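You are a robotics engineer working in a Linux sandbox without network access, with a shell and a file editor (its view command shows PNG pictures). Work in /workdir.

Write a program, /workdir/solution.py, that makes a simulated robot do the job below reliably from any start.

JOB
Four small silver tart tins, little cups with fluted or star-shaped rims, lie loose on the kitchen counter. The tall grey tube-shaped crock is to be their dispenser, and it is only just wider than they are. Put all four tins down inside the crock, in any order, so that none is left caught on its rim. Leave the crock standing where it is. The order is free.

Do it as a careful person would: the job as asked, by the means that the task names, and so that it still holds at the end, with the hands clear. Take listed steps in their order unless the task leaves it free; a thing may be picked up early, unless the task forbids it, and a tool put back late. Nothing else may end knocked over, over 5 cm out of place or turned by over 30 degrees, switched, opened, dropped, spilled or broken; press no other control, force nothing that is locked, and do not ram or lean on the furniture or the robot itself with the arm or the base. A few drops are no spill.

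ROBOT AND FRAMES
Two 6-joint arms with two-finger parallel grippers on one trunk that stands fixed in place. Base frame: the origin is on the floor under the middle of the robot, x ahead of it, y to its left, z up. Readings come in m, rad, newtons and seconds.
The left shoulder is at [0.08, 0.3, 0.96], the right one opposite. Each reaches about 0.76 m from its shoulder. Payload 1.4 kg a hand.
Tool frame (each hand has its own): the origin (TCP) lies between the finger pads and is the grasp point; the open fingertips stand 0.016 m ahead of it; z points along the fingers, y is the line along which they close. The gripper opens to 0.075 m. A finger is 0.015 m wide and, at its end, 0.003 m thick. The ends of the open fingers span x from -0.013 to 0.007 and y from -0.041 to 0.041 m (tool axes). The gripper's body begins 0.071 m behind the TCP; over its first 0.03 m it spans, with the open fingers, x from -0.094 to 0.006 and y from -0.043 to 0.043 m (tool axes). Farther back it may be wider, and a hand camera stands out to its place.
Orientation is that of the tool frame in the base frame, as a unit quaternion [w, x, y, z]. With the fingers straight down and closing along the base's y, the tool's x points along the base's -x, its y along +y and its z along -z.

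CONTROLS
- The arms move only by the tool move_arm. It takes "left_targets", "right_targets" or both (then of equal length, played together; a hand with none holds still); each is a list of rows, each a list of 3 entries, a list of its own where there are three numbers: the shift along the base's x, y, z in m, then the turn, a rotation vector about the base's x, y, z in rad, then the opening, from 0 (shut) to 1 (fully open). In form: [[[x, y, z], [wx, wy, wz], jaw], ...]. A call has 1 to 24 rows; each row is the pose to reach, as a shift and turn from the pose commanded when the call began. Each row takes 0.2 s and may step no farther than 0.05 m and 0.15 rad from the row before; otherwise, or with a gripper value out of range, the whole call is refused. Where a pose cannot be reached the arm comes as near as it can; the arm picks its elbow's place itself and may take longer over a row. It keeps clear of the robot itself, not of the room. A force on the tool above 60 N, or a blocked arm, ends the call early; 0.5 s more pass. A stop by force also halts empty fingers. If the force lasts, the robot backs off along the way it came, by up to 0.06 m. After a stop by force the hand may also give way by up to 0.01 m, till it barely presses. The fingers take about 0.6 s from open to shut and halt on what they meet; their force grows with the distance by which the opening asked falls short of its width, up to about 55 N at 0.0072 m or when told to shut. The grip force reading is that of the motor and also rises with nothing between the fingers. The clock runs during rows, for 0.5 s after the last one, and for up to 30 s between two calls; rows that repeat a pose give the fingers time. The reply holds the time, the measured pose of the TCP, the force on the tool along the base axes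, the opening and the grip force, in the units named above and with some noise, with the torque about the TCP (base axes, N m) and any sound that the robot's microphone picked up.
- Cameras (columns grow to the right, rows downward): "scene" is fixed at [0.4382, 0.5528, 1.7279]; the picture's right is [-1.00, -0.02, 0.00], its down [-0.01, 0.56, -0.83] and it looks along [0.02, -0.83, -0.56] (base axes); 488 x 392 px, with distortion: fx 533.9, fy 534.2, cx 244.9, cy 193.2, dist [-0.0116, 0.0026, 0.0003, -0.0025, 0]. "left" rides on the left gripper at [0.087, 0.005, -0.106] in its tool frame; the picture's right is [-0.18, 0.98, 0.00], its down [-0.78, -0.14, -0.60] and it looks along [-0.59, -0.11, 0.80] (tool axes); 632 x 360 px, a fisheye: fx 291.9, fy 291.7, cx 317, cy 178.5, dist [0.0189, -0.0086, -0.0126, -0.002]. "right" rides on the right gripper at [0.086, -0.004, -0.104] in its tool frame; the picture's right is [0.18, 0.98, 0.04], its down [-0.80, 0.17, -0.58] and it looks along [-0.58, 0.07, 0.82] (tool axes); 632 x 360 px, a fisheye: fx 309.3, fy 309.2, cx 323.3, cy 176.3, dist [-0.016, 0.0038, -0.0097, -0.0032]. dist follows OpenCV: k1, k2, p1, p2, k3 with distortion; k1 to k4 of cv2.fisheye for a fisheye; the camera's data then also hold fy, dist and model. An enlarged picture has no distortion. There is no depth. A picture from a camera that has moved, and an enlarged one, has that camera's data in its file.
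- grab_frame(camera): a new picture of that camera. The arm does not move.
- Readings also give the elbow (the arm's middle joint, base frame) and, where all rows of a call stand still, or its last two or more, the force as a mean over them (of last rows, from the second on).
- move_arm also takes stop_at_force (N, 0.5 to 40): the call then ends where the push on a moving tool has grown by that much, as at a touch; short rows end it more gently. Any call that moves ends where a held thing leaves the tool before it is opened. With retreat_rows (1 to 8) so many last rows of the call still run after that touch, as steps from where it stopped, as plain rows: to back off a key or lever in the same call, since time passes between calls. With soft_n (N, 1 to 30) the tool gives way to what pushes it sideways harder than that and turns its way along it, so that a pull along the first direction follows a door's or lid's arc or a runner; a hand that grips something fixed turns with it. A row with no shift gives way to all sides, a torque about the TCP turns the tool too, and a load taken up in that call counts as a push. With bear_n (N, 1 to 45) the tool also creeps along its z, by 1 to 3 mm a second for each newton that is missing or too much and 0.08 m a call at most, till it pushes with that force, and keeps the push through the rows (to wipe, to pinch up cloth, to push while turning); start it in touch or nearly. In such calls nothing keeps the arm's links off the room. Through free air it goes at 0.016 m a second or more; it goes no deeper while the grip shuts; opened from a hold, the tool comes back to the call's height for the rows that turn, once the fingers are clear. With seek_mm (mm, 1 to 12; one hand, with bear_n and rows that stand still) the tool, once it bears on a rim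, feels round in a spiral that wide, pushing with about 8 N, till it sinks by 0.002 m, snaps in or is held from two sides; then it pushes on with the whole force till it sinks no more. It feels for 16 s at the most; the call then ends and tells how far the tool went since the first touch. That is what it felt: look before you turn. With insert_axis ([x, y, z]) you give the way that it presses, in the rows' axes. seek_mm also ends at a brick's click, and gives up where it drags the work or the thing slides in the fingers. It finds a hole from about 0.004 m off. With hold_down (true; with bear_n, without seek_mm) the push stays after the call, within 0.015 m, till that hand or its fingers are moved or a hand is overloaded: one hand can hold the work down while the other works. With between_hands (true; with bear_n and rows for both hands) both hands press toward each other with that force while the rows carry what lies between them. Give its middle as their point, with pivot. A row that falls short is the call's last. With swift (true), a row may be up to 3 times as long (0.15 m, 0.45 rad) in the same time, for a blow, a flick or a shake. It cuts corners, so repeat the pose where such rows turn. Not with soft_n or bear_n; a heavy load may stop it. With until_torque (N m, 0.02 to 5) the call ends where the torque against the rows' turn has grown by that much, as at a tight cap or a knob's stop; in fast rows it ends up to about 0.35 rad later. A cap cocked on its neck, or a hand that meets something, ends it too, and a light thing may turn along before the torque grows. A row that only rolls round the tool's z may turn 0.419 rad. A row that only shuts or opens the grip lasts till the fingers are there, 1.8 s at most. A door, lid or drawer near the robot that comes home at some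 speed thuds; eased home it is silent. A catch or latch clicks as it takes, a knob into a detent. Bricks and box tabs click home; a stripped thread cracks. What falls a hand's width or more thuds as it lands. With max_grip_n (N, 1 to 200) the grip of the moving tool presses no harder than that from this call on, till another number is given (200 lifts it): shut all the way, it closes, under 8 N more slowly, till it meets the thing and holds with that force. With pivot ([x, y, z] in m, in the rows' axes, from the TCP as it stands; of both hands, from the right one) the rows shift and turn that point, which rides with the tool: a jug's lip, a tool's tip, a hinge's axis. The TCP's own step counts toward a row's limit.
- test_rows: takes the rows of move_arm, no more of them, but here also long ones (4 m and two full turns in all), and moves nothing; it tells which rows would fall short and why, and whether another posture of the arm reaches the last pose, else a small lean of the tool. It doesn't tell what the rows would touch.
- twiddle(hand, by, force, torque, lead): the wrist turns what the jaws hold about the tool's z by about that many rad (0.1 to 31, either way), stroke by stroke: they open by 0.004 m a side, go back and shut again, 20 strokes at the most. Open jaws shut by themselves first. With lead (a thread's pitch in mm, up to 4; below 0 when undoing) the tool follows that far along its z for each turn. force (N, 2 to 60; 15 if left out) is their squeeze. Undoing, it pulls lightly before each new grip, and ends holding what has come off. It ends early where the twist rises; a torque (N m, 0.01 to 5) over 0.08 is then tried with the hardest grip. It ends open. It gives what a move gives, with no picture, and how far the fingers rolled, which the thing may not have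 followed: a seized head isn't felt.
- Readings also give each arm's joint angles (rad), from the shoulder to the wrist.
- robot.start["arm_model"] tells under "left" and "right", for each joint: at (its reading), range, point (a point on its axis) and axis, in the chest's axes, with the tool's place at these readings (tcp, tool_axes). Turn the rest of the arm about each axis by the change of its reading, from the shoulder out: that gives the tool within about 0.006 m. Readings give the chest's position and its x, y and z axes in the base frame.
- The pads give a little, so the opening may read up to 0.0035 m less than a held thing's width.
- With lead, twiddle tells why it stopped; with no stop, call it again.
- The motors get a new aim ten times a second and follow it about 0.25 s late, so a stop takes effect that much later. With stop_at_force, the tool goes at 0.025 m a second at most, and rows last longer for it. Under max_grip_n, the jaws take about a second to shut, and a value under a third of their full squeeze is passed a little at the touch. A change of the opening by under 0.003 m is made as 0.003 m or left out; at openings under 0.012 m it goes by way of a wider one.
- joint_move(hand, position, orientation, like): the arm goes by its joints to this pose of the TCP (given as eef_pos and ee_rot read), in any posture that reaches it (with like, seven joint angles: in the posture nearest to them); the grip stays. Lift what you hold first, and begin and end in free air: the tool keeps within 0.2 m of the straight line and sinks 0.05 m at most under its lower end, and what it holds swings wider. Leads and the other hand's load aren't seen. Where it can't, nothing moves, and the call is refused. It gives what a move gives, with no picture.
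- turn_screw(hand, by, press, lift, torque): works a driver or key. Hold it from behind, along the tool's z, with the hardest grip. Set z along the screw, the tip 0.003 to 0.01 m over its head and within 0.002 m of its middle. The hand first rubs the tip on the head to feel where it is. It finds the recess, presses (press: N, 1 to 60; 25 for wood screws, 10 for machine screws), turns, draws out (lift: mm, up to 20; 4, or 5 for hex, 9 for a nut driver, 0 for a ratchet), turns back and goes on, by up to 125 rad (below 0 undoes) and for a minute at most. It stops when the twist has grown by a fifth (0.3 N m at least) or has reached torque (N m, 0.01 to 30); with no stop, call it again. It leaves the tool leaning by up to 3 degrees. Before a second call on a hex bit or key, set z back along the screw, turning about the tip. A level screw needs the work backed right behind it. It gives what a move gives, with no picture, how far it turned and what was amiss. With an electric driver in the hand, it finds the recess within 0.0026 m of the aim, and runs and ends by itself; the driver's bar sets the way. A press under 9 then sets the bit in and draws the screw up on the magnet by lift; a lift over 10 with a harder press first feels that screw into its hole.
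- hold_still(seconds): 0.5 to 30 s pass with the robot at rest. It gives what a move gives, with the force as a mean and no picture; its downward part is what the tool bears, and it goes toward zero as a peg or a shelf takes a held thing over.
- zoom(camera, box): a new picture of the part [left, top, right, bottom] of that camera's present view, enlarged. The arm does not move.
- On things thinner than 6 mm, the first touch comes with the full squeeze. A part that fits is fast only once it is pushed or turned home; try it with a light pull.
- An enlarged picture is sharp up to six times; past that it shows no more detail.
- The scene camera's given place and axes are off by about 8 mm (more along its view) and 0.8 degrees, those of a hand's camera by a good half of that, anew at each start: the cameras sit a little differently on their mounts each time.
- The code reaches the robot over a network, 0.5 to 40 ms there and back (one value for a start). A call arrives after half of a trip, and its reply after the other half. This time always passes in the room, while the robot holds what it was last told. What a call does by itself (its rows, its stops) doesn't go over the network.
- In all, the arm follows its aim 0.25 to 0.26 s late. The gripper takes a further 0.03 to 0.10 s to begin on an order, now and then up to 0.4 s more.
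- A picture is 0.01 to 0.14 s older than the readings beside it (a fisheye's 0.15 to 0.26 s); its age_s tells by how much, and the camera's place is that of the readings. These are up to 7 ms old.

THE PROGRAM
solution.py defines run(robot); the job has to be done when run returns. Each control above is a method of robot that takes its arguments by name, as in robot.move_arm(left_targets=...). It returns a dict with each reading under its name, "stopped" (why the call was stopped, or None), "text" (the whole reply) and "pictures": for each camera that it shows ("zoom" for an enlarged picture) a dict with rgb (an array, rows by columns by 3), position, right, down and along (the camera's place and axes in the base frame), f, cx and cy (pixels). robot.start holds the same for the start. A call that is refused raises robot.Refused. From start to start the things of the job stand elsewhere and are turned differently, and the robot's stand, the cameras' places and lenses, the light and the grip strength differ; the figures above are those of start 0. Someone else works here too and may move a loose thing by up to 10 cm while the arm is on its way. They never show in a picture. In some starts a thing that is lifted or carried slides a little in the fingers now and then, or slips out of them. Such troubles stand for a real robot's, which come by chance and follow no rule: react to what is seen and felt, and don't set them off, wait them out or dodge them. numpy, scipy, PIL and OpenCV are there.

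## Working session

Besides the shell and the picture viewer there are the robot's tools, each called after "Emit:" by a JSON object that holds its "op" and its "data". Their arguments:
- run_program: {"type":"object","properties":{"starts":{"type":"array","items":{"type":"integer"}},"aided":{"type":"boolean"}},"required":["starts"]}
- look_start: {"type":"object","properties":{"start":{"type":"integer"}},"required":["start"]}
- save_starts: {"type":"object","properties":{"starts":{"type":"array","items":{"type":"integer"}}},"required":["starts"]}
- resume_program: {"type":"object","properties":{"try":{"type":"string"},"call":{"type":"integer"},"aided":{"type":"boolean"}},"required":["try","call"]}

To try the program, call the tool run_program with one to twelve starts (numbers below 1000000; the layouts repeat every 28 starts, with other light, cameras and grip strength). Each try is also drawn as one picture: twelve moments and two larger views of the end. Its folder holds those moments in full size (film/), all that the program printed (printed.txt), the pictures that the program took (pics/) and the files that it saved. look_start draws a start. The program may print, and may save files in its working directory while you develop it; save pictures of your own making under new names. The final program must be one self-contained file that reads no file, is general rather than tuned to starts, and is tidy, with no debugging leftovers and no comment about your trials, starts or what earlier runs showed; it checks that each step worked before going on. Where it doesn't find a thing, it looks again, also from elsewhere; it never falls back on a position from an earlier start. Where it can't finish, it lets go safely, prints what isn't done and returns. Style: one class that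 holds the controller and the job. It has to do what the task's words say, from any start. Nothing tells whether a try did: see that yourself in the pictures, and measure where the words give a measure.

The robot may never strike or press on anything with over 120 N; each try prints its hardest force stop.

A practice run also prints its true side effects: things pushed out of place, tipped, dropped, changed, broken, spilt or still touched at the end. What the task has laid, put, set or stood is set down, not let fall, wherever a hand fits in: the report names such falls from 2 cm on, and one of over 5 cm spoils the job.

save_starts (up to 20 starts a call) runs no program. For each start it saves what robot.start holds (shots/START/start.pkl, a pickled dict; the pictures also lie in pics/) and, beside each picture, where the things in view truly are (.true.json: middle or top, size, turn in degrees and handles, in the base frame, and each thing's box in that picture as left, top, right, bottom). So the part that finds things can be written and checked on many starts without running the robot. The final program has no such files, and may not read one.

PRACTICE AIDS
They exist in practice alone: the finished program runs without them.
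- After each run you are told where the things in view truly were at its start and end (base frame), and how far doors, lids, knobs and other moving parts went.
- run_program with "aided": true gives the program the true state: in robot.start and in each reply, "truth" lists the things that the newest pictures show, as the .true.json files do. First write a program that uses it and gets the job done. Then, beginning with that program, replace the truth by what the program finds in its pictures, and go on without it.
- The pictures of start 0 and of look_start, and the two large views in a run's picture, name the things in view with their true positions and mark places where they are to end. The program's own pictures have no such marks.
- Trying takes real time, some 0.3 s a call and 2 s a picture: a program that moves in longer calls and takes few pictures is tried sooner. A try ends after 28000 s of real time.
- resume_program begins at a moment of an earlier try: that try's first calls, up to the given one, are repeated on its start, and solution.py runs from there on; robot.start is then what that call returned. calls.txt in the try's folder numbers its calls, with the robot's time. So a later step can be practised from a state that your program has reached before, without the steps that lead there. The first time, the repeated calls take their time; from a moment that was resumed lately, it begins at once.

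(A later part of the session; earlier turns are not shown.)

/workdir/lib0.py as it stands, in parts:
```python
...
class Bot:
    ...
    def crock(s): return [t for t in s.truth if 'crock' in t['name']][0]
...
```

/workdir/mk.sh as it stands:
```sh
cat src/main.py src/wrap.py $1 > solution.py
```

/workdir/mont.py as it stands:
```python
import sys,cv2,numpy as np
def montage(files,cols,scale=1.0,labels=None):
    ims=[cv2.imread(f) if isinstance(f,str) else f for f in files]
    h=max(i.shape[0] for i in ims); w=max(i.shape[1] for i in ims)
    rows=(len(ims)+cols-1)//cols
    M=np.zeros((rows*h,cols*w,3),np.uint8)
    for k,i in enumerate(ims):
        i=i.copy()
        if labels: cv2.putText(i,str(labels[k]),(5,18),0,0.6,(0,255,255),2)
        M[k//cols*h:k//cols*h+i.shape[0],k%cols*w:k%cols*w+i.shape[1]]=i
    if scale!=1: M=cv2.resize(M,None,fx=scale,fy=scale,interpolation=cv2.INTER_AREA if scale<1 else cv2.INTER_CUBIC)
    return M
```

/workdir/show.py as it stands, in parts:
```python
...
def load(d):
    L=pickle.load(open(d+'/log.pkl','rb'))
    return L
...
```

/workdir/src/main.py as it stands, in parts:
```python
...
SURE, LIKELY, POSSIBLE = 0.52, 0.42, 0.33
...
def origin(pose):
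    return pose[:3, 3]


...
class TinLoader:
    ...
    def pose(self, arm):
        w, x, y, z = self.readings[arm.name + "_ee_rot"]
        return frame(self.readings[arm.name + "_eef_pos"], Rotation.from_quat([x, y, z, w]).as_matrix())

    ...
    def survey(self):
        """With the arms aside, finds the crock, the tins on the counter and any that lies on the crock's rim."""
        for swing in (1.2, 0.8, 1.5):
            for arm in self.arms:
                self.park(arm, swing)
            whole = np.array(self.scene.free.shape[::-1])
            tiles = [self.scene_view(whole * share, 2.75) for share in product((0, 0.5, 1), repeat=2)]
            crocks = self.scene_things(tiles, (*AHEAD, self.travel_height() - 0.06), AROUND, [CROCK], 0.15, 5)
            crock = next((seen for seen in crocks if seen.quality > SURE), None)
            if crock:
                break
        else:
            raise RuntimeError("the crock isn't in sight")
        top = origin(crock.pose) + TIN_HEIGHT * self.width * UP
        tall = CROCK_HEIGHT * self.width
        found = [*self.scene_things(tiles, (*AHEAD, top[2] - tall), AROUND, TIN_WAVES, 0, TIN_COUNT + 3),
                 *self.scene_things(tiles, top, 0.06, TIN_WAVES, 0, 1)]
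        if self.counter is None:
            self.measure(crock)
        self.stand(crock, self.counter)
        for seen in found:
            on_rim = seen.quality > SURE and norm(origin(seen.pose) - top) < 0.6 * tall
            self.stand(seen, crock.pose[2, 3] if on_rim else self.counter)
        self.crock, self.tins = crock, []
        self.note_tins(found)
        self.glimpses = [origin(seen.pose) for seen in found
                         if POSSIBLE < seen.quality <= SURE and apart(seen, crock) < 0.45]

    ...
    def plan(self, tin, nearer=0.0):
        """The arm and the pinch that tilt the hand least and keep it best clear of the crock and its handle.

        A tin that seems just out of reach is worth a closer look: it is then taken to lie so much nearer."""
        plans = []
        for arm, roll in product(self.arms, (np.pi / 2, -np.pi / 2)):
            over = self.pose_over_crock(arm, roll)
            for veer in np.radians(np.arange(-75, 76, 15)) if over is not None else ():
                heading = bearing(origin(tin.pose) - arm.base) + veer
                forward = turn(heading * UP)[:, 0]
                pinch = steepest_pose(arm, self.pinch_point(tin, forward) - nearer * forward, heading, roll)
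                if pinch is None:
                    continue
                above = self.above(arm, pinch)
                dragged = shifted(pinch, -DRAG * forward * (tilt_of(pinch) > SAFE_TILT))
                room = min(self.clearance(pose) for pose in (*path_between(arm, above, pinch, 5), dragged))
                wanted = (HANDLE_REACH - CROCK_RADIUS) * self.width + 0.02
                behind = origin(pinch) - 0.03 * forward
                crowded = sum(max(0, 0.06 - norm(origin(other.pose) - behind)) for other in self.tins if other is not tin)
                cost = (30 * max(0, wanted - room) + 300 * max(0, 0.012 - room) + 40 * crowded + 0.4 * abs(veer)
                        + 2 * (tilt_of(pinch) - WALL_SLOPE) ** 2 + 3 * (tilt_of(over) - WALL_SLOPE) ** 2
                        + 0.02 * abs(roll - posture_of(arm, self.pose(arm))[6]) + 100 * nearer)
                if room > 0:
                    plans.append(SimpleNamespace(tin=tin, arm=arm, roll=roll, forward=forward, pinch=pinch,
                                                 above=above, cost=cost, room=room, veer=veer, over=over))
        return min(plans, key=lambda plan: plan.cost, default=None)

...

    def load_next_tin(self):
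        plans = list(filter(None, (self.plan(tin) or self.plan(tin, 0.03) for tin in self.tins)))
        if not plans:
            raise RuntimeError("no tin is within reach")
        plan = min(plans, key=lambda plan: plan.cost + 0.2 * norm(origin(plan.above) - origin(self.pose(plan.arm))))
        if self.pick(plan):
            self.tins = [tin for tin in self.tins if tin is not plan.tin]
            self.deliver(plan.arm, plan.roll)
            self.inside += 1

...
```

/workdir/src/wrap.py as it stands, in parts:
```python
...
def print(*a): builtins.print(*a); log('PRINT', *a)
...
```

Emit:
{"op": "save_starts", "data": {"starts": [1020,1021,1022,1023,1024,1025,1026,1027,1028,1029,1030,1031,1032,1033,1034,1035,1036,1037,1038,1039]}}

```text
shots/1020: start.pkl, pics/000_scene.true.json, pics/000_right.true.json, pics/000_left.true.json
shots/1021: start.pkl, pics/000_scene.true.json, pics/000_right.true.json, pics/000_left.true.json
shots/1022: start.pkl, pics/000_scene.true.json, pics/000_right.true.json, pics/000_left.true.json
shots/1023: start.pkl, pics/000_scene.true.json, pics/000_right.true.json, pics/000_left.true.json
shots/1024: start.pkl, pics/000_scene.true.json, pics/000_right.true.json, pics/000_left.true.json
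shots/1025: start.pkl, pics/000_scene.true.json, pics/000_right.true.json, pics/000_left.true.json
shots/1026: start.pkl, pics/000_scene.true.json, pics/000_right.true.json, pics/000_left.true.json
shots/1027: start.pkl, pics/000_scene.true.json, pics/000_right.true.json, pics/000_left.true.json
shots/1028: start.pkl, pics/000_scene.true.json, pics/000_right.true.json, pics/000_left.true.json
shots/1029: start.pkl, pics/000_scene.true.json, pics/000_right.true.json, pics/000_left.true.json
shots/1030: start.pkl, pics/000_scene.true.json, pics/000_right.true.json, pics/000_left.true.json
shots/1031: start.pkl, pics/000_scene.true.json, pics/000_right.true.json, pics/000_left.true.json
shots/1032: start.pkl, pics/000_scene.true.json, pics/000_right.true.json, pics/000_left.true.json
shots/1033: start.pkl, pics/000_scene.true.json, pics/000_right.true.json, pics/000_left.true.json
shots/1034: start.pkl, pics/000_scene.true.json, pics/000_right.true.json, pics/000_left.true.json
shots/1035: start.pkl, pics/000_scene.true.json, pics/000_right.true.json, pics/000_left.true.json
shots/1036: start.pkl, pics/000_scene.true.json, pics/000_right.true.json, pics/000_left.true.json
shots/1037: start.pkl, pics/000_scene.true.json, pics/000_right.true.json, pics/000_left.true.json
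shots/1038: start.pkl, pics/000_scene.true.json, pics/000_right.true.json, pics/000_left.true.json
shots/1039: start.pkl, pics/000_scene.true.json, pics/000_right.true.json, pics/000_left.true.json
```

Emit:
{"op": "save_starts", "data": {"starts": [1040,1041,1042,1043,1044,1045,1046,1047,1048,1049,1050,1051,1052,1053,1054,1055,1056,1057,1058,1059]}}

```text
shots/1040: start.pkl, pics/000_scene.true.json, pics/000_right.true.json, pics/000_left.true.json
shots/1041: start.pkl, pics/000_scene.true.json, pics/000_right.true.json, pics/000_left.true.json
shots/1042: start.pkl, pics/000_scene.true.json, pics/000_right.true.json, pics/000_left.true.json
shots/1043: start.pkl, pics/000_scene.true.json, pics/000_right.true.json, pics/000_left.true.json
shots/1044: start.pkl, pics/000_scene.true.json, pics/000_right.true.json, pics/000_left.true.json
shots/1045: start.pkl, pics/000_scene.true.json, pics/000_right.true.json, pics/000_left.true.json
shots/1046: start.pkl, pics/000_scene.true.json, pics/000_right.true.json, pics/000_left.true.json
shots/1047: start.pkl, pics/000_scene.true.json, pics/000_right.true.json, pics/000_left.true.json
shots/1048: start.pkl, pics/000_scene.true.json, pics/000_right.true.json, pics/000_left.true.json
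shots/1049: start.pkl, pics/000_scene.true.json, pics/000_right.true.json, pics/000_left.true.json
shots/1050: start.pkl, pics/000_scene.true.json, pics/000_right.true.json, pics/000_left.true.json
shots/1051: start.pkl, pics/000_scene.true.json, pics/000_right.true.json, pics/000_left.true.json
shots/1052: start.pkl, pics/000_scene.true.json, pics/000_right.true.json, pics/000_left.true.json
shots/1053: start.pkl, pics/000_scene.true.json, pics/000_right.true.json, pics/000_left.true.json
shots/1054: start.pkl, pics/000_scene.true.json, pics/000_right.true.json, pics/000_left.true.json
shots/1055: start.pkl, pics/000_scene.true.json, pics/000_right.true.json, pics/000_left.true.json
shots/1056: start.pkl, pics/000_scene.true.json, pics/000_right.true.json, pics/000_left.true.json
shots/1057: start.pkl, pics/000_scene.true.json, pics/000_right.true.json, pics/000_left.true.json
shots/1058: start.pkl, pics/000_scene.true.json, pics/000_right.true.json, pics/000_left.true.json
shots/1059: start.pkl, pics/000_scene.true.json, pics/000_right.true.json, pics/000_left.true.json
```

Emit:
{"op": "save_starts", "data": {"starts": [1060,1061,1062,1063,1064,1065,1066,1067,1068,1069,1070,1071,1072,1073,1074,1075,1076,1077,1078,1079]}}

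```text
shots/1060: start.pkl, pics/000_scene.true.json, pics/000_right.true.json, pics/000_left.true.json
shots/1061: start.pkl, pics/000_scene.true.json, pics/000_right.true.json, pics/000_left.true.json
shots/1062: start.pkl, pics/000_scene.true.json, pics/000_right.true.json, pics/000_left.true.json
shots/1063: start.pkl, pics/000_scene.true.json, pics/000_right.true.json, pics/000_left.true.json
shots/1064: start.pkl, pics/000_scene.true.json, pics/000_right.true.json, pics/000_left.true.json
shots/1065: start.pkl, pics/000_scene.true.json, pics/000_right.true.json, pics/000_left.true.json
shots/1066: start.pkl, pics/000_scene.true.json, pics/000_right.true.json, pics/000_left.true.json
shots/1067: start.pkl, pics/000_scene.true.json, pics/000_right.true.json, pics/000_left.true.json
shots/1068: start.pkl, pics/000_scene.true.json, pics/000_right.true.json, pics/000_left.true.json
shots/1069: start.pkl, pics/000_scene.true.json, pics/000_right.true.json, pics/000_left.true.json
shots/1070: start.pkl, pics/000_scene.true.json, pics/000_right.true.json, pics/000_left.true.json
shots/1071: start.pkl, pics/000_scene.true.json, pics/000_right.true.json, pics/000_left.true.json
shots/1072: start.pkl, pics/000_scene.true.json, pics/000_right.true.json, pics/000_left.true.json
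shots/1073: start.pkl, pics/000_scene.true.json, pics/000_right.true.json, pics/000_left.true.json
shots/1074: start.pkl, pics/000_scene.true.json, pics/000_right.true.json, pics/000_left.true.json
shots/1075: start.pkl, pics/000_scene.true.json, pics/000_right.true.json, pics/000_left.true.json
shots/1076: start.pkl, pics/000_scene.true.json, pics/000_right.true.json, pics/000_left.true.json
shots/1077: start.pkl, pics/000_scene.true.json, pics/000_right.true.json, pics/000_left.true.json
shots/1078: start.pkl, pics/000_scene.true.json, pics/000_right.true.json, pics/000_left.true.json
shots/1079: start.pkl, pics/000_scene.true.json, pics/000_right.true.json, pics/000_left.true.json
```

Emit:
{"op": "save_starts", "data": {"starts": [1080,1081,1082,1083,1084,1085,1086,1087,1088,1089,1090,1091,1092,1093,1094,1095,1096,1097,1098,1099]}}

```text
shots/1080: start.pkl, pics/000_scene.true.json, pics/000_right.true.json, pics/000_left.true.json
shots/1081: start.pkl, pics/000_scene.true.json, pics/000_right.true.json, pics/000_left.true.json
shots/1082: start.pkl, pics/000_scene.true.json, pics/000_right.true.json, pics/000_left.true.json
shots/1083: start.pkl, pics/000_scene.true.json, pics/000_right.true.json, pics/000_left.true.json
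shots/1084: start.pkl, pics/000_scene.true.json, pics/000_right.true.json, pics/000_left.true.json
shots/1085: start.pkl, pics/000_scene.true.json, pics/000_right.true.json, pics/000_left.true.json
shots/1086: start.pkl, pics/000_scene.true.json, pics/000_right.true.json, pics/000_left.true.json
shots/1087: start.pkl, pics/000_scene.true.json, pics/000_right.true.json, pics/000_left.true.json
shots/1088: start.pkl, pics/000_scene.true.json, pics/000_right.true.json, pics/000_left.true.json
shots/1089: start.pkl, pics/000_scene.true.json, pics/000_right.true.json, pics/000_left.true.json
shots/1090: start.pkl, pics/000_scene.true.json, pics/000_right.true.json, pics/000_left.true.json
shots/1091: start.pkl, pics/000_scene.true.json, pics/000_right.true.json, pics/000_left.true.json
shots/1092: start.pkl, pics/000_scene.true.json, pics/000_right.true.json, pics/000_left.true.json
shots/1093: start.pkl, pics/000_scene.true.json, pics/000_right.true.json, pics/000_left.true.json
shots/1094: start.pkl, pics/000_scene.true.json, pics/000_right.true.json, pics/000_left.true.json
shots/1095: start.pkl, pics/000_scene.true.json, pics/000_right.true.json, pics/000_left.true.json
shots/1096: start.pkl, pics/000_scene.true.json, pics/000_right.true.json, pics/000_left.true.json
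shots/1097: start.pkl, pics/000_scene.true.json, pics/000_right.true.json, pics/000_left.true.json
shots/1098: start.pkl, pics/000_scene.true.json, pics/000_right.true.json, pics/000_left.true.json
shots/1099: start.pkl, pics/000_scene.true.json, pics/000_right.true.json, pics/000_left.true.json
```

Emit:
{"op": "save_starts", "data": {"starts": [1100,1101,1102,1103,1104,1105,1106,1107,1108,1109,1110,1111,1112,1113,1114,1115,1116,1117,1118,1119]}}

```text
shots/1100: start.pkl, pics/000_scene.true.json, pics/000_right.true.json, pics/000_left.true.json
shots/1101: start.pkl, pics/000_scene.true.json, pics/000_right.true.json, pics/000_left.true.json
shots/1102: start.pkl, pics/000_scene.true.json, pics/000_right.true.json, pics/000_left.true.json
shots/1103: start.pkl, pics/000_scene.true.json, pics/000_right.true.json, pics/000_left.true.json
shots/1104: start.pkl, pics/000_scene.true.json, pics/000_right.true.json, pics/000_left.true.json
shots/1105: start.pkl, pics/000_scene.true.json, pics/000_right.true.json, pics/000_left.true.json
shots/1106: start.pkl, pics/000_scene.true.json, pics/000_right.true.json, pics/000_left.true.json
shots/1107: start.pkl, pics/000_scene.true.json, pics/000_right.true.json, pics/000_left.true.json
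shots/1108: start.pkl, pics/000_scene.true.json, pics/000_right.true.json, pics/000_left.true.json
shots/1109: start.pkl, pics/000_scene.true.json, pics/000_right.true.json, pics/000_left.true.json
shots/1110: start.pkl, pics/000_scene.true.json, pics/000_right.true.json, pics/000_left.true.json
shots/1111: start.pkl, pics/000_scene.true.json, pics/000_right.true.json, pics/000_left.true.json
shots/1112: start.pkl, pics/000_scene.true.json, pics/000_right.true.json, pics/000_left.true.json
shots/1113: start.pkl, pics/000_scene.true.json, pics/000_right.true.json, pics/000_left.true.json
shots/1114: start.pkl, pics/000_scene.true.json, pics/000_right.true.json, pics/000_left.true.json
shots/1115: start.pkl, pics/000_scene.true.json, pics/000_right.true.json, pics/000_left.true.json
shots/1116: start.pkl, pics/000_scene.true.json, pics/000_right.true.json, pics/000_left.true.json
shots/1117: start.pkl, pics/000_scene.true.json, pics/000_right.true.json, pics/000_left.true.json
shots/1118: start.pkl, pics/000_scene.true.json, pics/000_right.true.json, pics/000_left.true.json
shots/1119: start.pkl, pics/000_scene.true.json, pics/000_right.true.json, pics/000_left.true.json
```

```bash
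cd /workdir && cat > crops.py <<'E'
import pickle,glob,json,numpy as np,cv2,sys
from mont import montage
ims=[];lab=[]
for s in range(int(sys.argv[1]),int(sys.argv[2])):
    d=f'shots/{s}'; p=pickle.load(open(d+'/start.pkl','rb'))['pictures']['scene']
    t=[x for x in json.load(open(f'{d}/pics/000_scene.true.json'))['things'] if 'crock' in x['name'] or x['name']=='tart tin']
    if len(t)!=5: print(s,[x['name'] for x in t])
    k=[k for k in t[0] if 'box' in k][0]
    B=np.array([x[k] for x in t],float); lo,hi=B[:,:2].min(0),B[:,2:].max(0); c=(lo+hi)/2; r=(hi-lo).max()/2+6
    sc=180/(2*r); M=np.array([[sc,0,90-sc*c[0]],[0,sc,90-sc*c[1]]])
    ims.append(cv2.warpAffine(np.asarray(p['rgb'])[...,::-1],M,(180,180),flags=cv2.INTER_CUBIC)); lab.append(str(s))
cv2.imwrite(sys.argv[3],montage(ims,10,1,lab))
E
python3 crops.py 1000 1060 v/a.png; python3 crops.py 1060 1120 v/b.png
```

```text
(no output)
```

View /workdir/v/a.png

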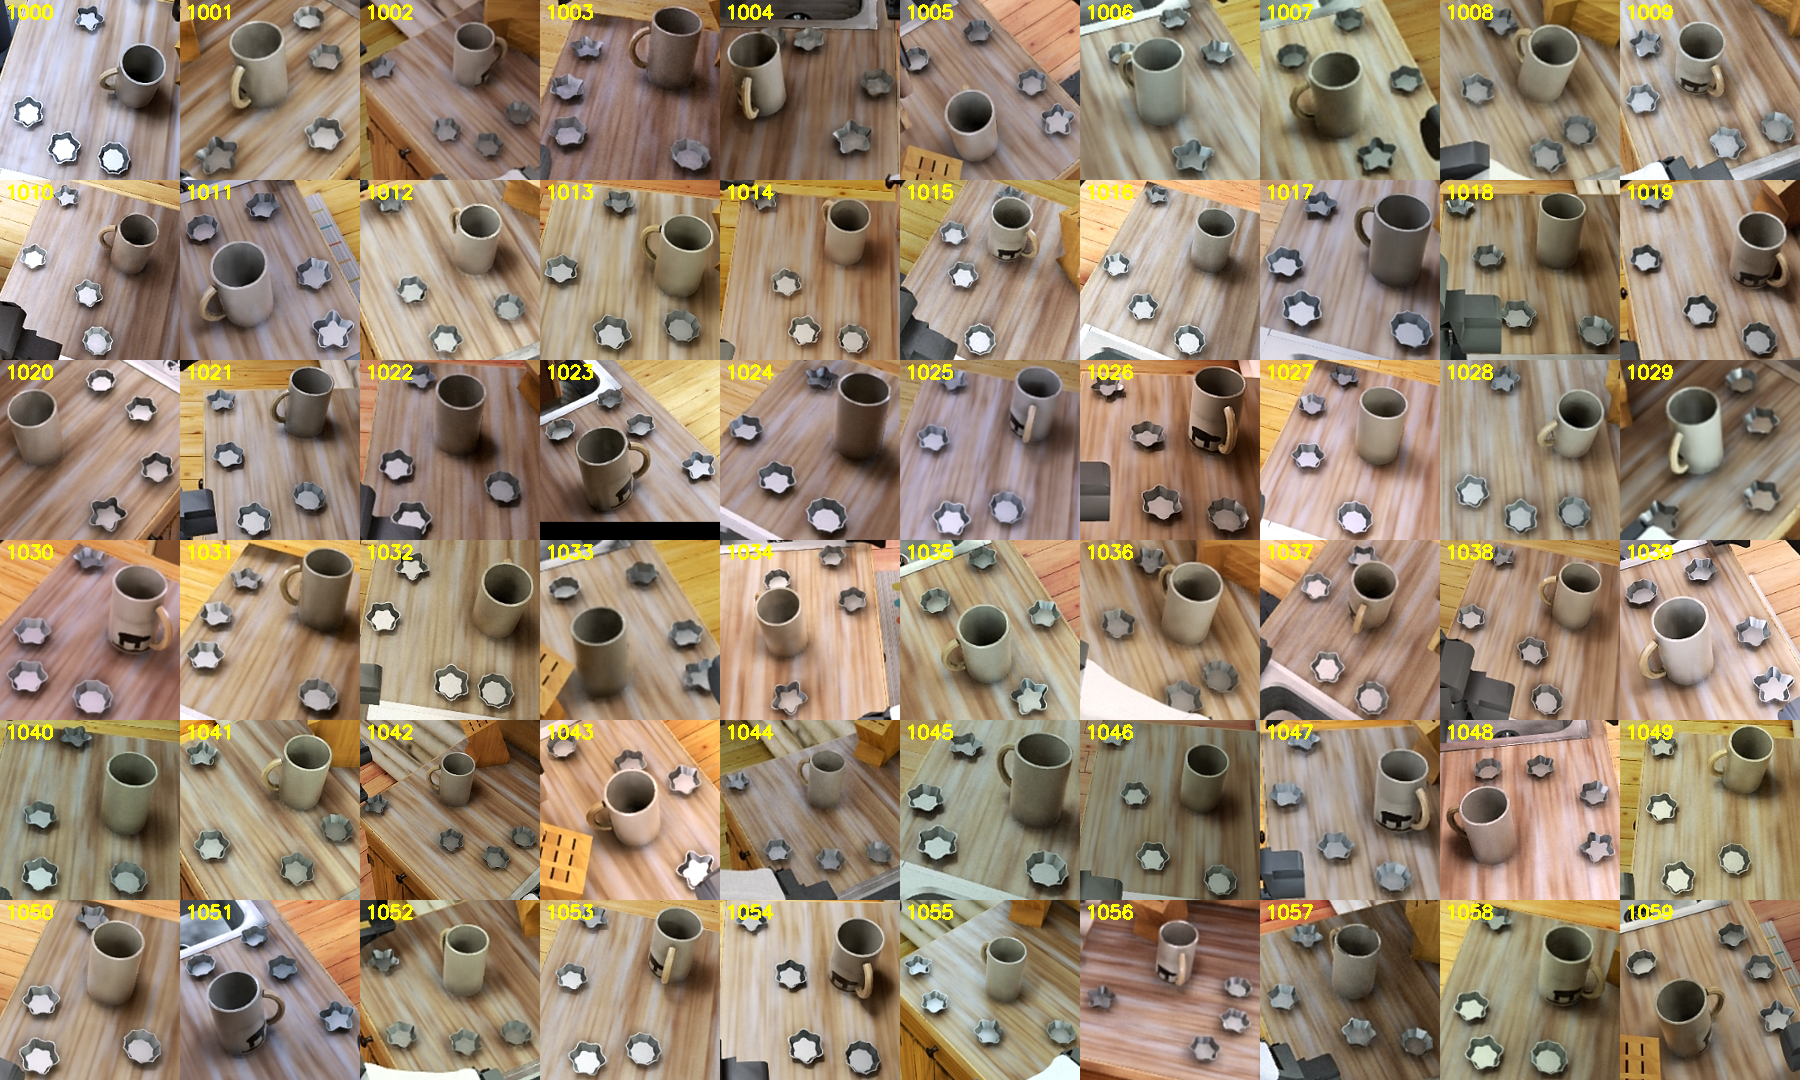

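View /workdir/v/b.png

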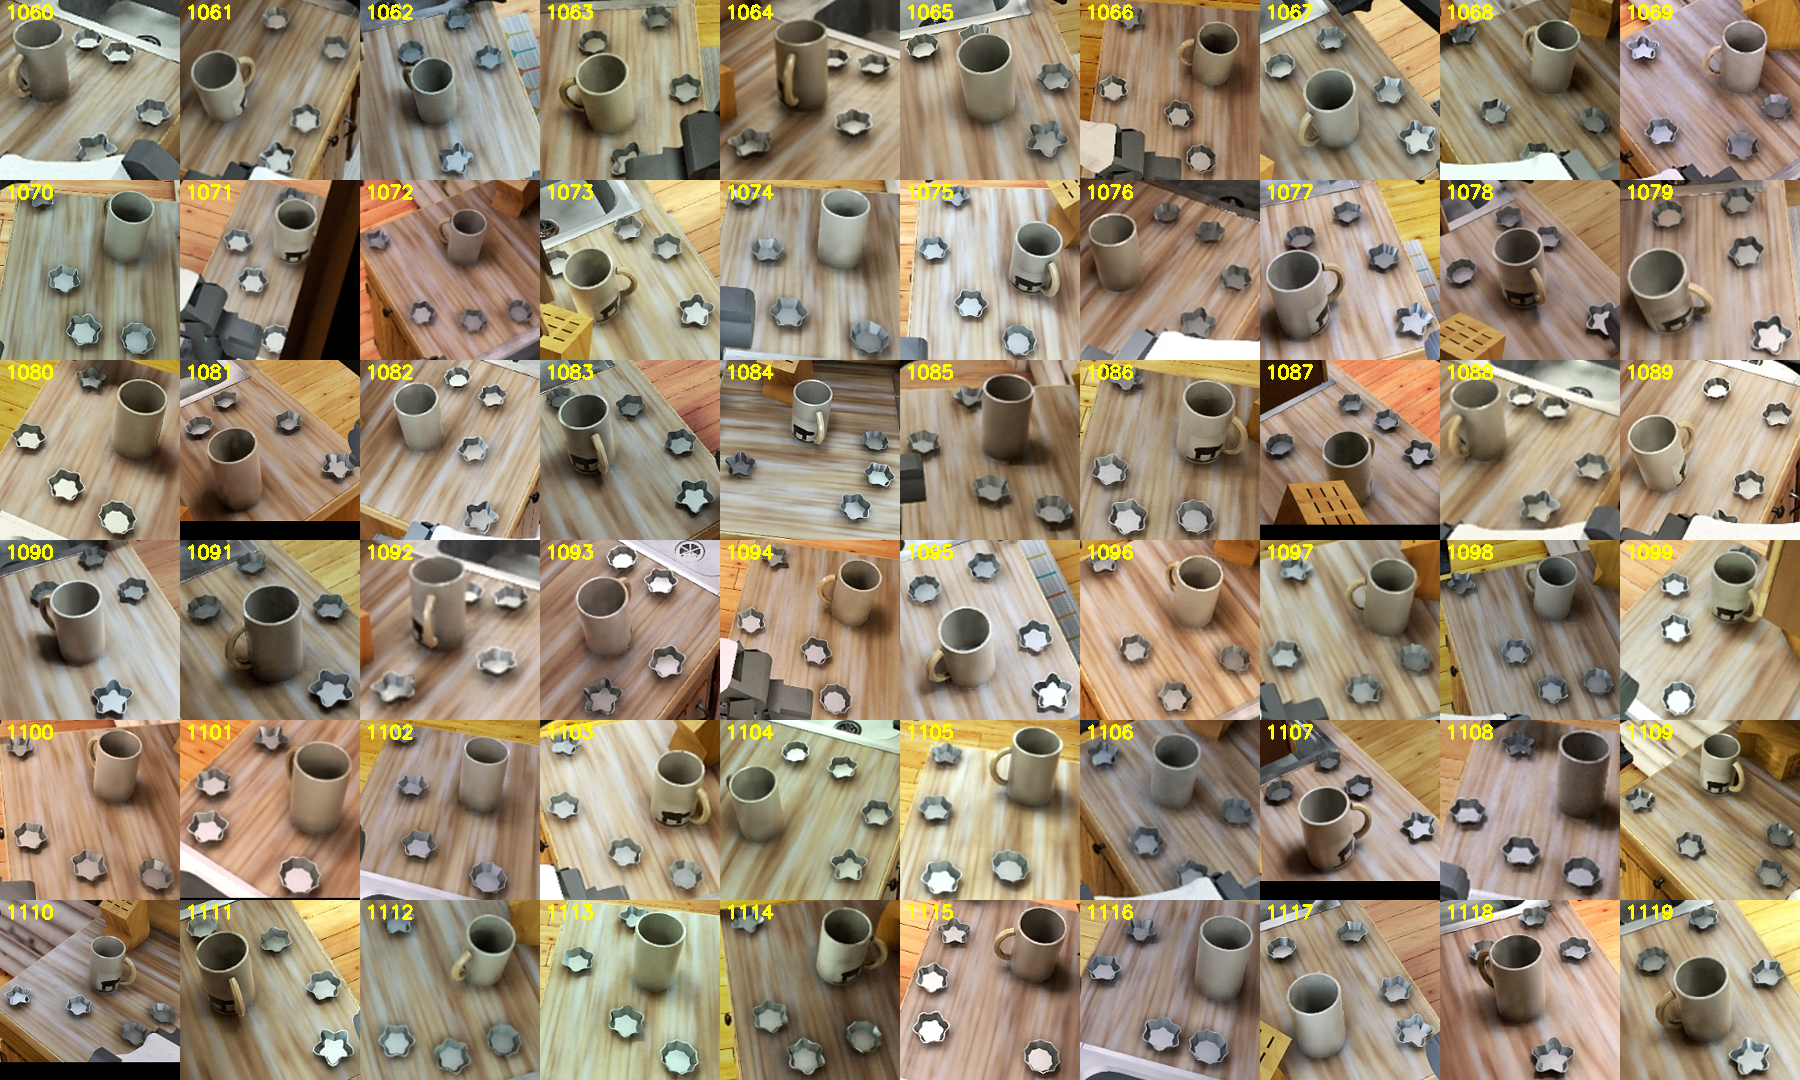

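```bash
cd /workdir && cp src/main.py src/main_v4.py && python3 - <<'E'
s=open('src/main.py').read()
s=s.replace("""        for swing in (1.2, 0.8, 1.5):
            for arm in self.arms:""","""        for swing, least in ((1.2, SURE), (1.5, LIKELY), (0.9, POSSIBLE)):
            for arm in self.arms:""")
s=s.replace("for seen in crocks if seen.quality > SURE), None)","for seen in crocks if seen.quality > least), None)")
s=s.replace("""                crowded = sum(max(0, 0.06 - norm(origin(other.pose) - behind)) for other in self.tins if other is not tin)
""","""                crowded = sum(max(0, 0.06 - norm(other - behind)) for other in others)
""")
s=s.replace("""        plans = []
        for arm, roll in product""","""        plans, others = [], [origin(other.pose) for other in self.tins if other is not tin]
        for arm, roll in product""")
s=s.replace("above=above, cost=cost, room=room, veer=veer, over=over))","above=above, cost=cost))")
s=s.replace("""    def load_next_tin(self):
""","""    def load_next_tin(self):
        \"\"\"Takes a tin that lies on the crock's rim first, else the easiest.\"\"\"
""")
s=s.replace("""        plan = min(plans, key=lambda plan: plan.cost + 0.2 * norm(origin(plan.above) - origin(self.pose(plan.arm))))
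""","""        plans = [plan for plan in plans if plan.tin.pose[2, 3] > self.crock.pose[2, 3]] or plans
        plan = min(plans, key=lambda plan: plan.cost + 0.2 * norm(origin(plan.above) - origin(self.pose(plan.arm))))
""")
open('src/main.py','w').write(s)
E
python3 tmock.py 0 7 20 && sh mk.sh && awk 'length>120' src/main.py
```

```text
 0 rise 0.13/- park 0.13/156 travel 0.12/57 close_ 0.08/-9 pick 0.06/- delive 0.15/-9 t 111 cpu 1.3
 7 rise 0.13/- park 0.13/57 travel 0.13/57 close_ 0.19/-7 pick 0.33/- delive 0.13/-7 t 113 cpu 1.8
20 rise 0.13/- park 0.13/57 travel 0.12/57 close_ 0.06/-5 pick 0.06/- delive 0.04/-5 t 152 cpu 3.2
```

Emit:
{"op": "run_program", "data": {"starts": [1071,1087,1099,1004,1015,1092,1020,1106,1029,1110,1118,1111], "aided": true}}

```text
start 1071: the program ran to its end; ended at 175 s after 155 calls; force stops 0; side effects: none; picture: runs/029_start1071/film.png
truly, at the start (base frame, m): tart tin middle [0.444, -0.063, 0.844], turned 15.0 degrees; utensil crock middle [0.517, 0.047, 0.901], turned 72.0 degrees; tart tin middle [0.535, -0.177, 0.844], turned -65.0 degrees; tart tin middle [0.456, 0.187, 0.844], turned -102.0 degrees; tart tin middle [0.376, 0.026, 0.844], turned -111.0 degrees; candle drawer middle [0.515, 0.028, 0.719], slid to 0.0 (shut 0.0, open 0.331); slotted wooden block middle [0.676, 0.08, 0.929], turned -37.0 degrees; faucet spout middle [0.761, -0.511, 0.901], turned to 0.0 degrees (shut 0.0, open 92.0); hot tap middle [0.809, -0.463, 0.881], turned to 0.0 degrees (shut 0.0, open 70.0)
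truly, at the end (base frame, m): tart tin middle [0.5, 0.054, 0.877], turned -3.0 degrees; utensil crock middle [0.524, 0.048, 0.901], turned 71.0 degrees; tart tin middle [0.5, 0.054, 0.869], turned -39.0 degrees; tart tin middle [0.501, 0.053, 0.86], turned -137.0 degrees; tart tin middle [0.501, 0.053, 0.851], turned -139.0 degrees
truly, parts that move: candle drawer slides from 0 (shut) to 331 (open) mm: 0 at the start, 0 to 0 on the way, 0 at the end; faucet spout turns from 0 (shut) to 92 (open) degrees: 0 at the start, 0 to 0 on the way, 0 at the end; hot tap turns from 0 (shut) to 70 (open) degrees: 0 at the start, 0 to 0 on the way, 0 at the end; drinking water tap turns from 0 (shut) to 50 (open) degrees: -0 at the start, -0 to -0 on the way, -0 at the end
All four tins are down inside the crock.
time 167 cpu 47 pics 82

start 1087: the program ran to its end; ended at 185 s after 157 calls; force stops 0; side effects: none; picture: runs/029_start1087/film.png
truly, at the start (base frame, m): tart tin middle [0.51, -0.074, 0.857], turned 25.0 degrees; utensil crock middle [0.633, 0.118, 0.914], turned -73.0 degrees; tart tin middle [0.708, -0.065, 0.857], turned 70.0 degrees; tart tin middle [0.485, 0.145, 0.857], turned 38.0 degrees; tart tin middle [0.479, 0.026, 0.857], turned -78.0 degrees; candle drawer middle [0.623, 0.083, 0.73], slid to 0.0 (shut 0.0, open 0.337); slotted wooden block middle [0.787, 0.222, 0.945], turned -8.0 degrees
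truly, at the end (base frame, m): tart tin middle [0.652, 0.12, 0.882], turned 56.0 degrees; utensil crock middle [0.633, 0.118, 0.914], turned -73.0 degrees; tart tin middle [0.65, 0.126, 0.892], turned -32.0 degrees; tart tin middle [0.652, 0.12, 0.864], turned 53.0 degrees; tart tin middle [0.652, 0.119, 0.873], turned -37.0 degrees
truly, parts that move: candle drawer slides from 0 (shut) to 337 (open) mm: 0 at the start, 0 to 0 on the way, 0 at the end; paper towel roll turns from 0 (shut) to 360 (open) degrees: -0 at the start, -0 to -0 on the way, -0 at the end; drinking water tap turns from 0 (shut) to 50 (open) degrees: -0 at the start, -0 to -0 on the way, -0 at the end; faucet spout turns from 0 (shut) to 92 (open) degrees: 0 at the start, 0 to 0 on the way, 0 at the end; hot tap turns from 0 (shut) to 70 (open) degrees: 0 at the start, 0 to 0 on the way, 0 at the end
All four tins are down inside the crock.
time 177 cpu 51 pics 82

start 1099: the program ran to its end; ended at 230 s after 220 calls; force stops 1, the hardest at 60 N; side effects: none; picture: runs/029_start1099/film.png
truly, at the start (base frame, m): tart tin middle [0.444, -0.063, 0.844], turned 15.0 degrees; utensil crock middle [0.517, 0.047, 0.901], turned 72.0 degrees; tart tin middle [0.535, -0.177, 0.844], turned -65.0 degrees; tart tin middle [0.456, 0.187, 0.844], turned -102.0 degrees; tart tin middle [0.376, 0.026, 0.844], turned -111.0 degrees; candle drawer middle [0.515, 0.028, 0.719], slid to 0.0 (shut 0.0, open 0.331); slotted wooden block middle [0.676, 0.08, 0.929], turned -37.0 degrees; faucet spout middle [0.761, -0.511, 0.901], turned to 0.0 degrees (shut 0.0, open 92.0); hot tap middle [0.809, -0.463, 0.881], turned to 0.0 degrees (shut 0.0, open 70.0)
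truly, at the end (base frame, m): tart tin middle [0.498, 0.053, 0.869], turned 14.0 degrees; utensil crock middle [0.516, 0.048, 0.901], turned 73.0 degrees; tart tin middle [0.497, 0.053, 0.851], turned -25.0 degrees; tart tin middle [0.492, 0.056, 0.881], turned -118.0 degrees; tart tin middle [0.498, 0.053, 0.86], turned -132.0 degrees
truly, parts that move: candle drawer slides from 0 (shut) to 331 (open) mm: 0 at the start, 0 to 0 on the way, 0 at the end; faucet spout turns from 0 (shut) to 92 (open) degrees: 0 at the start, 0 to 0 on the way, 0 at the end; hot tap turns from 0 (shut) to 70 (open) degrees: 0 at the start, 0 to 0 on the way, 0 at the end; paper towel roll turns from 0 (shut) to 360 (open) degrees: -0 at the start, -0 to -0 on the way, -0 at the end
Trouble at 42 s: stopped in row 2 (left hand): the force on the tool passed its limit at 60 N (the readings are from after the stop); the commanded pose is now the measured one
All four tins are down inside the crock.
time 223 cpu 68 pics 129

start 1004: the program ran to its end; ended at 205 s after 182 calls; force stops 0; side effects: none; picture: runs/029_start1004/film.png
truly, at the start (base frame, m): tart tin middle [0.567, -0.226, 0.887], turned -90.0 degrees; utensil crock middle [0.655, -0.058, 0.947], turned 172.0 degrees; tart tin middle [0.647, -0.234, 0.887], turned -154.0 degrees; tart tin middle [0.478, 0.026, 0.887], turned -155.0 degrees; tart tin middle [0.428, -0.1, 0.887], turned 129.0 degrees; candle drawer middle [0.584, -0.014, 0.756], slid to 0.0 (shut 0.0, open 0.347)
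truly, at the end (base frame, m): tart tin middle [0.652, -0.08, 0.894], turned -102.0 degrees; utensil crock middle [0.655, -0.058, 0.947], turned 172.0 degrees; tart tin middle [0.646, -0.088, 0.93], turned -125.0 degrees; tart tin middle [0.652, -0.076, 0.907], turned 172.0 degrees; tart tin middle [0.647, -0.082, 0.917], turned 130.0 degrees
truly, parts that move: candle drawer slides from 0 (shut) to 347 (open) mm: 0 at the start, 0 to 0 on the way, 0 at the end; paper towel roll turns from 0 (shut) to 360 (open) degrees: 0 at the start, 0 to 0 on the way, 0 at the end; drinking water tap turns from 0 (shut) to 50 (open) degrees: -0 at the start, -0 to -0 on the way, -0 at the end; hot tap turns from 0 (shut) to 70 (open) degrees: 0 at the start, 0 to 0 on the way, 0 at the end; faucet spout turns from 0 (shut) to 92 (open) degrees: 0 at the start, 0 to 0 on the way, 0 at the end
All four tins are down inside the crock.
time 198 cpu 62 pics 103

start 1015: the program ran to its end; ended at 189 s after 161 calls; force stops 0; side effects: none; picture: runs/029_start1015/film.png
truly, at the start (base frame, m): tart tin middle [0.444, -0.063, 0.844], turned 15.0 degrees; utensil crock middle [0.517, 0.047, 0.901], turned 72.0 degrees; tart tin middle [0.535, -0.177, 0.844], turned -65.0 degrees; tart tin middle [0.456, 0.187, 0.844], turned -102.0 degrees; tart tin middle [0.376, 0.026, 0.844], turned -111.0 degrees; candle drawer middle [0.515, 0.028, 0.719], slid to 0.0 (shut 0.0, open 0.331); slotted wooden block middle [0.676, 0.08, 0.929], turned -37.0 degrees; faucet spout middle [0.761, -0.511, 0.901], turned to 0.0 degrees (shut 0.0, open 92.0); hot tap middle [0.809, -0.463, 0.881], turned to 0.0 degrees (shut 0.0, open 70.0)
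truly, at the end (base frame, m): tart tin middle [0.492, 0.053, 0.878], turned 60.0 degrees; utensil crock middle [0.517, 0.048, 0.901], turned 73.0 degrees; tart tin middle [0.492, 0.053, 0.869], turned -31.0 degrees; tart tin middle [0.493, 0.052, 0.86], turned -123.0 degrees; tart tin middle [0.493, 0.053, 0.851], turned -123.0 degrees
truly, parts that move: candle drawer slides from 0 (shut) to 331 (open) mm: 0 at the start, 0 to 0 on the way, 0 at the end; faucet spout turns from 0 (shut) to 92 (open) degrees: 0 at the start, 0 to 0 on the way, 0 at the end; hot tap turns from 0 (shut) to 70 (open) degrees: 0 at the start, 0 to 0 on the way, 0 at the end; paper towel roll turns from 0 (shut) to 360 (open) degrees: -0 at the start, -0 to -0 on the way, -0 at the end
All four tins are down inside the crock.
time 181 cpu 51 pics 84

start 1092: the program ran to its end; ended at 182 s after 170 calls; force stops 0; side effects: none; picture: runs/029_start1092/film.png
truly, at the start (base frame, m): tart tin middle [0.415, -0.522, 0.864], turned -24.0 degrees; utensil crock middle [0.563, -0.426, 0.923], turned 160.0 degrees; tart tin middle [0.492, -0.553, 0.864], turned -46.0 degrees; tart tin middle [0.647, -0.311, 0.864], turned -81.0 degrees; tart tin middle [0.477, -0.345, 0.864], turned 145.0 degrees; drinking water tap middle [0.469, -0.852, 0.906], turned to -0.0 degrees (shut 0.0, open 50.0); faucet spout middle [0.376, -0.954, 0.922], turned to 0.0 degrees (shut 0.0, open 92.0); hot tap middle [0.446, -0.948, 0.901], turned to 0.0 degrees (shut 0.0, open 70.0)
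truly, at the end (base frame, m): utensil crock middle [0.562, -0.425, 0.923], turned 160.0 degrees; tart tin middle [0.554, -0.447, 0.889], turned -36.0 degrees; drinking water tap middle [0.469, -0.852, 0.906], turned to -0.0 degrees (shut 0.0, open 50.0); faucet spout middle [0.376, -0.954, 0.922], turned to 0.0 degrees (shut 0.0, open 92.0)
truly, parts that move: drinking water tap turns from 0 (shut) to 50 (open) degrees: -0 at the start, -0 to -0 on the way, -0 at the end; faucet spout turns from 0 (shut) to 92 (open) degrees: 0 at the start, 0 to 0 on the way, 0 at the end; hot tap turns from 0 (shut) to 70 (open) degrees: 0 at the start, 0 to 0 on the way, 0 at the end; candle drawer slides from 0 (shut) to 339 (open) mm: 0 at the start, 0 to 0 on the way, 0 at the end
All four tins are down inside the crock.
time 175 cpu 55 pics 98

start 1020: the program ran to its end; ended at 172 s after 153 calls; force stops 0; side effects: none; picture: runs/029_start1020/film.png
truly, at the start (base frame, m): tart tin middle [0.584, -0.181, 0.853], turned 26.0 degrees; utensil crock middle [0.713, -0.012, 0.908], turned 68.0 degrees; tart tin middle [0.695, -0.197, 0.853], turned -40.0 degrees; tart tin middle [0.505, 0.042, 0.853], turned -77.0 degrees; tart tin middle [0.484, -0.086, 0.853], turned 7.0 degrees; candle drawer middle [0.62, -0.019, 0.727], slid to 0.0 (shut 0.0, open 0.334)
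truly, at the end (base frame, m): tart tin middle [0.691, -0.005, 0.859], turned 61.0 degrees; utensil crock middle [0.713, -0.012, 0.908], turned 68.0 degrees; tart tin middle [0.698, -0.003, 0.886], turned -33.0 degrees; tart tin middle [0.678, -0.008, 0.877], turned -75.0 degrees; tart tin middle [0.694, -0.003, 0.878], turned 14.0 degrees
truly, parts that move: candle drawer slides from 0 (shut) to 334 (open) mm: 0 at the start, 0 to 0 on the way, 0 at the end; drinking water tap turns from 0 (shut) to 50 (open) degrees: -0 at the start, -0 to -0 on the way, -0 at the end; hot tap turns from 0 (shut) to 70 (open) degrees: 0 at the start, 0 to 0 on the way, 0 at the end; faucet spout turns from 0 (shut) to 92 (open) degrees: 0 at the start, 0 to 0 on the way, 0 at the end
All four tins are down inside the crock.
time 163 cpu 50 pics 81

start 1106: the program ran to its end; ended at 188 s after 156 calls; force stops 0; side effects: none; picture: runs/029_start1106/film.png
truly, at the start (base frame, m): tart tin middle [0.51, -0.16, 0.887], turned -171.0 degrees; utensil crock middle [0.571, 0.061, 0.947], turned -179.0 degrees; tart tin middle [0.665, -0.07, 0.887], turned 30.0 degrees; tart tin middle [0.48, 0.191, 0.887], turned -1.0 degrees; tart tin middle [0.466, -0.052, 0.887], turned 29.0 degrees; candle drawer middle [0.59, 0.051, 0.756], slid to 0.0 (shut 0.0, open 0.346); slotted wooden block middle [0.758, 0.187, 0.968], turned 29.0 degrees
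truly, at the end (base frame, m): tart tin middle [0.57, 0.035, 0.903], turned -159.0 degrees; utensil crock middle [0.572, 0.061, 0.947], turned -178.0 degrees; tart tin middle [0.57, 0.035, 0.922], turned 25.0 degrees; tart tin middle [0.57, 0.035, 0.894], turned -14.0 degrees; tart tin middle [0.57, 0.036, 0.913], turned 21.0 degrees
truly, parts that move: candle drawer slides from 0 (shut) to 346 (open) mm: 0 at the start, 0 to 0 on the way, 0 at the end; paper towel roll turns from 0 (shut) to 360 (open) degrees: -0 at the start, -0 to -0 on the way, -0 at the end; drinking water tap turns from 0 (shut) to 50 (open) degrees: -0 at the start, -0 to -0 on the way, -0 at the end; hot tap turns from 0 (shut) to 70 (open) degrees: 0 at the start, 0 to 0 on the way, 0 at the end
All four tins are down inside the crock.
time 180 cpu 49 pics 81

start 1029: the program ran to its end; ended at 187 s after 156 calls; force stops 0; side effects: none; picture: runs/029_start1029/film.png
truly, at the start (base frame, m): tart tin middle [0.564, -0.151, 0.89], turned 28.0 degrees; utensil crock middle [0.609, 0.0, 0.951], turned -169.0 degrees; tart tin middle [0.661, -0.214, 0.89], turned 167.0 degrees; tart tin middle [0.57, 0.135, 0.89], turned -35.0 degrees; tart tin middle [0.455, -0.01, 0.89], turned -32.0 degrees; candle drawer middle [0.588, -0.027, 0.759], slid to 0.0 (shut 0.0, open 0.346)
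truly, at the end (base frame, m): tart tin middle [0.609, -0.031, 0.91], turned 42.0 degrees; utensil crock middle [0.609, 0.0, 0.951], turned -170.0 degrees; tart tin middle [0.61, -0.028, 0.919], turned 180.0 degrees; tart tin middle [0.61, -0.024, 0.928], turned -41.0 degrees; tart tin middle [0.609, -0.027, 0.897], turned -45.0 degrees
truly, parts that move: candle drawer slides from 0 (shut) to 346 (open) mm: 0 at the start, 0 to 0 on the way, 0 at the end; drinking water tap turns from 0 (shut) to 50 (open) degrees: -0 at the start, -0 to -0 on the way, -0 at the end; paper towel roll turns from 0 (shut) to 360 (open) degrees: -0 at the start, -0 to -0 on the way, -0 at the end; hot tap turns from 0 (shut) to 70 (open) degrees: 0 at the start, 0 to 0 on the way, 0 at the end; faucet spout turns from 0 (shut) to 92 (open) degrees: 0 at the start, 0 to 0 on the way, 0 at the end
All four tins are down inside the crock.
time 179 cpu 48 pics 81

start 1110: the program ran to its end; ended at 172 s after 150 calls; force stops 0; side effects: none; picture: runs/029_start1110/film.png
truly, at the start (base frame, m): tart tin middle [0.531, -0.177, 0.886], turned -149.0 degrees; utensil crock middle [0.642, -0.043, 0.944], turned 8.0 degrees; tart tin middle [0.632, -0.203, 0.886], turned -89.0 degrees; tart tin middle [0.445, 0.126, 0.886], turned -164.0 degrees; tart tin middle [0.519, -0.02, 0.886], turned 27.0 degrees; candle drawer middle [0.563, -0.028, 0.756], slid to 0.0 (shut 0.0, open 0.343)
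truly, at the end (base frame, m): tart tin middle [0.636, -0.023, 0.901], turned -117.0 degrees; utensil crock middle [0.642, -0.043, 0.944], turned 8.0 degrees; tart tin middle [0.636, -0.023, 0.911], turned -69.0 degrees; tart tin middle [0.636, -0.022, 0.921], turned 175.0 degrees; tart tin middle [0.636, -0.023, 0.893], turned 9.0 degrees
truly, parts that move: candle drawer slides from 0 (shut) to 343 (open) mm: 0 at the start, 0 to 0 on the way, 0 at the end; drinking water tap turns from 0 (shut) to 50 (open) degrees: -0 at the start, -0 to -0 on the way, -0 at the end; paper towel roll turns from 0 (shut) to 360 (open) degrees: -0 at the start, -0 to -0 on the way, -0 at the end; hot tap turns from 0 (shut) to 70 (open) degrees: 0 at the start, 0 to 0 on the way, 0 at the end; faucet spout turns from 0 (shut) to 92 (open) degrees: 0 at the start, 0 to 0 on the way, 0 at the end
All four tins are down inside the crock.
time 164 cpu 48 pics 80

start 1118: the program ran to its end; ended at 187 s after 155 calls; force stops 0; side effects: none; picture: runs/029_start1118/film.png
truly, at the start (base frame, m): tart tin middle [0.437, -0.241, 0.885], turned -15.0 degrees; utensil crock middle [0.576, -0.05, 0.943], turned 35.0 degrees; tart tin middle [0.572, -0.191, 0.885], turned -177.0 degrees; tart tin middle [0.572, 0.104, 0.885], turned 166.0 degrees; tart tin middle [0.41, -0.105, 0.885], turned -165.0 degrees; candle drawer middle [0.555, -0.031, 0.755], slid to 0.0 (shut 0.0, open 0.345)
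truly, at the end (base frame, m): utensil crock middle [0.576, -0.05, 0.943], turned 35.0 degrees; tart tin middle [0.563, -0.037, 0.911], turned -168.0 degrees; tart tin middle [0.564, -0.038, 0.92], turned -172.0 degrees; tart tin middle [0.562, -0.037, 0.892], turned -173.0 degrees
truly, parts that move: candle drawer slides from 0 (shut) to 345 (open) mm: 0 at the start, 0 to 0 on the way, 0 at the end; drinking water tap turns from 0 (shut) to 50 (open) degrees: -0 at the start, -0 to -0 on the way, -0 at the end; paper towel roll turns from 0 (shut) to 360 (open) degrees: -0 at the start, -0 to -0 on the way, -0 at the end
All four tins are down inside the crock.
time 178 cpu 49 pics 81

start 1111: the program ran to its end; ended at 177 s after 152 calls; force stops 0; side effects: none; picture: runs/029_start1111/film.png
truly, at the start (base frame, m): tart tin middle [0.531, -0.049, 0.882], turned 18.0 degrees; utensil crock middle [0.653, 0.045, 0.939], turned 176.0 degrees; tart tin middle [0.649, -0.153, 0.882], turned -79.0 degrees; tart tin middle [0.538, 0.21, 0.882], turned -85.0 degrees; tart tin middle [0.494, 0.094, 0.882], turned 46.0 degrees; candle drawer middle [0.643, 0.055, 0.753], slid to 0.0 (shut 0.0, open 0.343)
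truly, at the end (base frame, m): tart tin middle [0.65, 0.026, 0.889], turned 83.0 degrees; utensil crock middle [0.653, 0.045, 0.939], turned 176.0 degrees; tart tin middle [0.652, 0.026, 0.918], turned -101.0 degrees; tart tin middle [0.649, 0.026, 0.909], turned -101.0 degrees; tart tin middle [0.645, 0.027, 0.901], turned 37.0 degrees
truly, parts that move: candle drawer slides from 0 (shut) to 343 (open) mm: 0 at the start, 0 to 0 on the way, 0 at the end; drinking water tap turns from 0 (shut) to 50 (open) degrees: -0 at the start, -0 to -0 on the way, -0 at the end; hot tap turns from 0 (shut) to 70 (open) degrees: 0 at the start, 0 to 0 on the way, 0 at the end; faucet spout turns from 0 (shut) to 92 (open) degrees: 0 at the start, 0 to 0 on the way, 0 at the end; paper towel roll turns from 0 (shut) to 360 (open) degrees: 0 at the start, 0 to 0 on the way, 0 at the end
All four tins are down inside the crock.
time 169 cpu 48 pics 80
```

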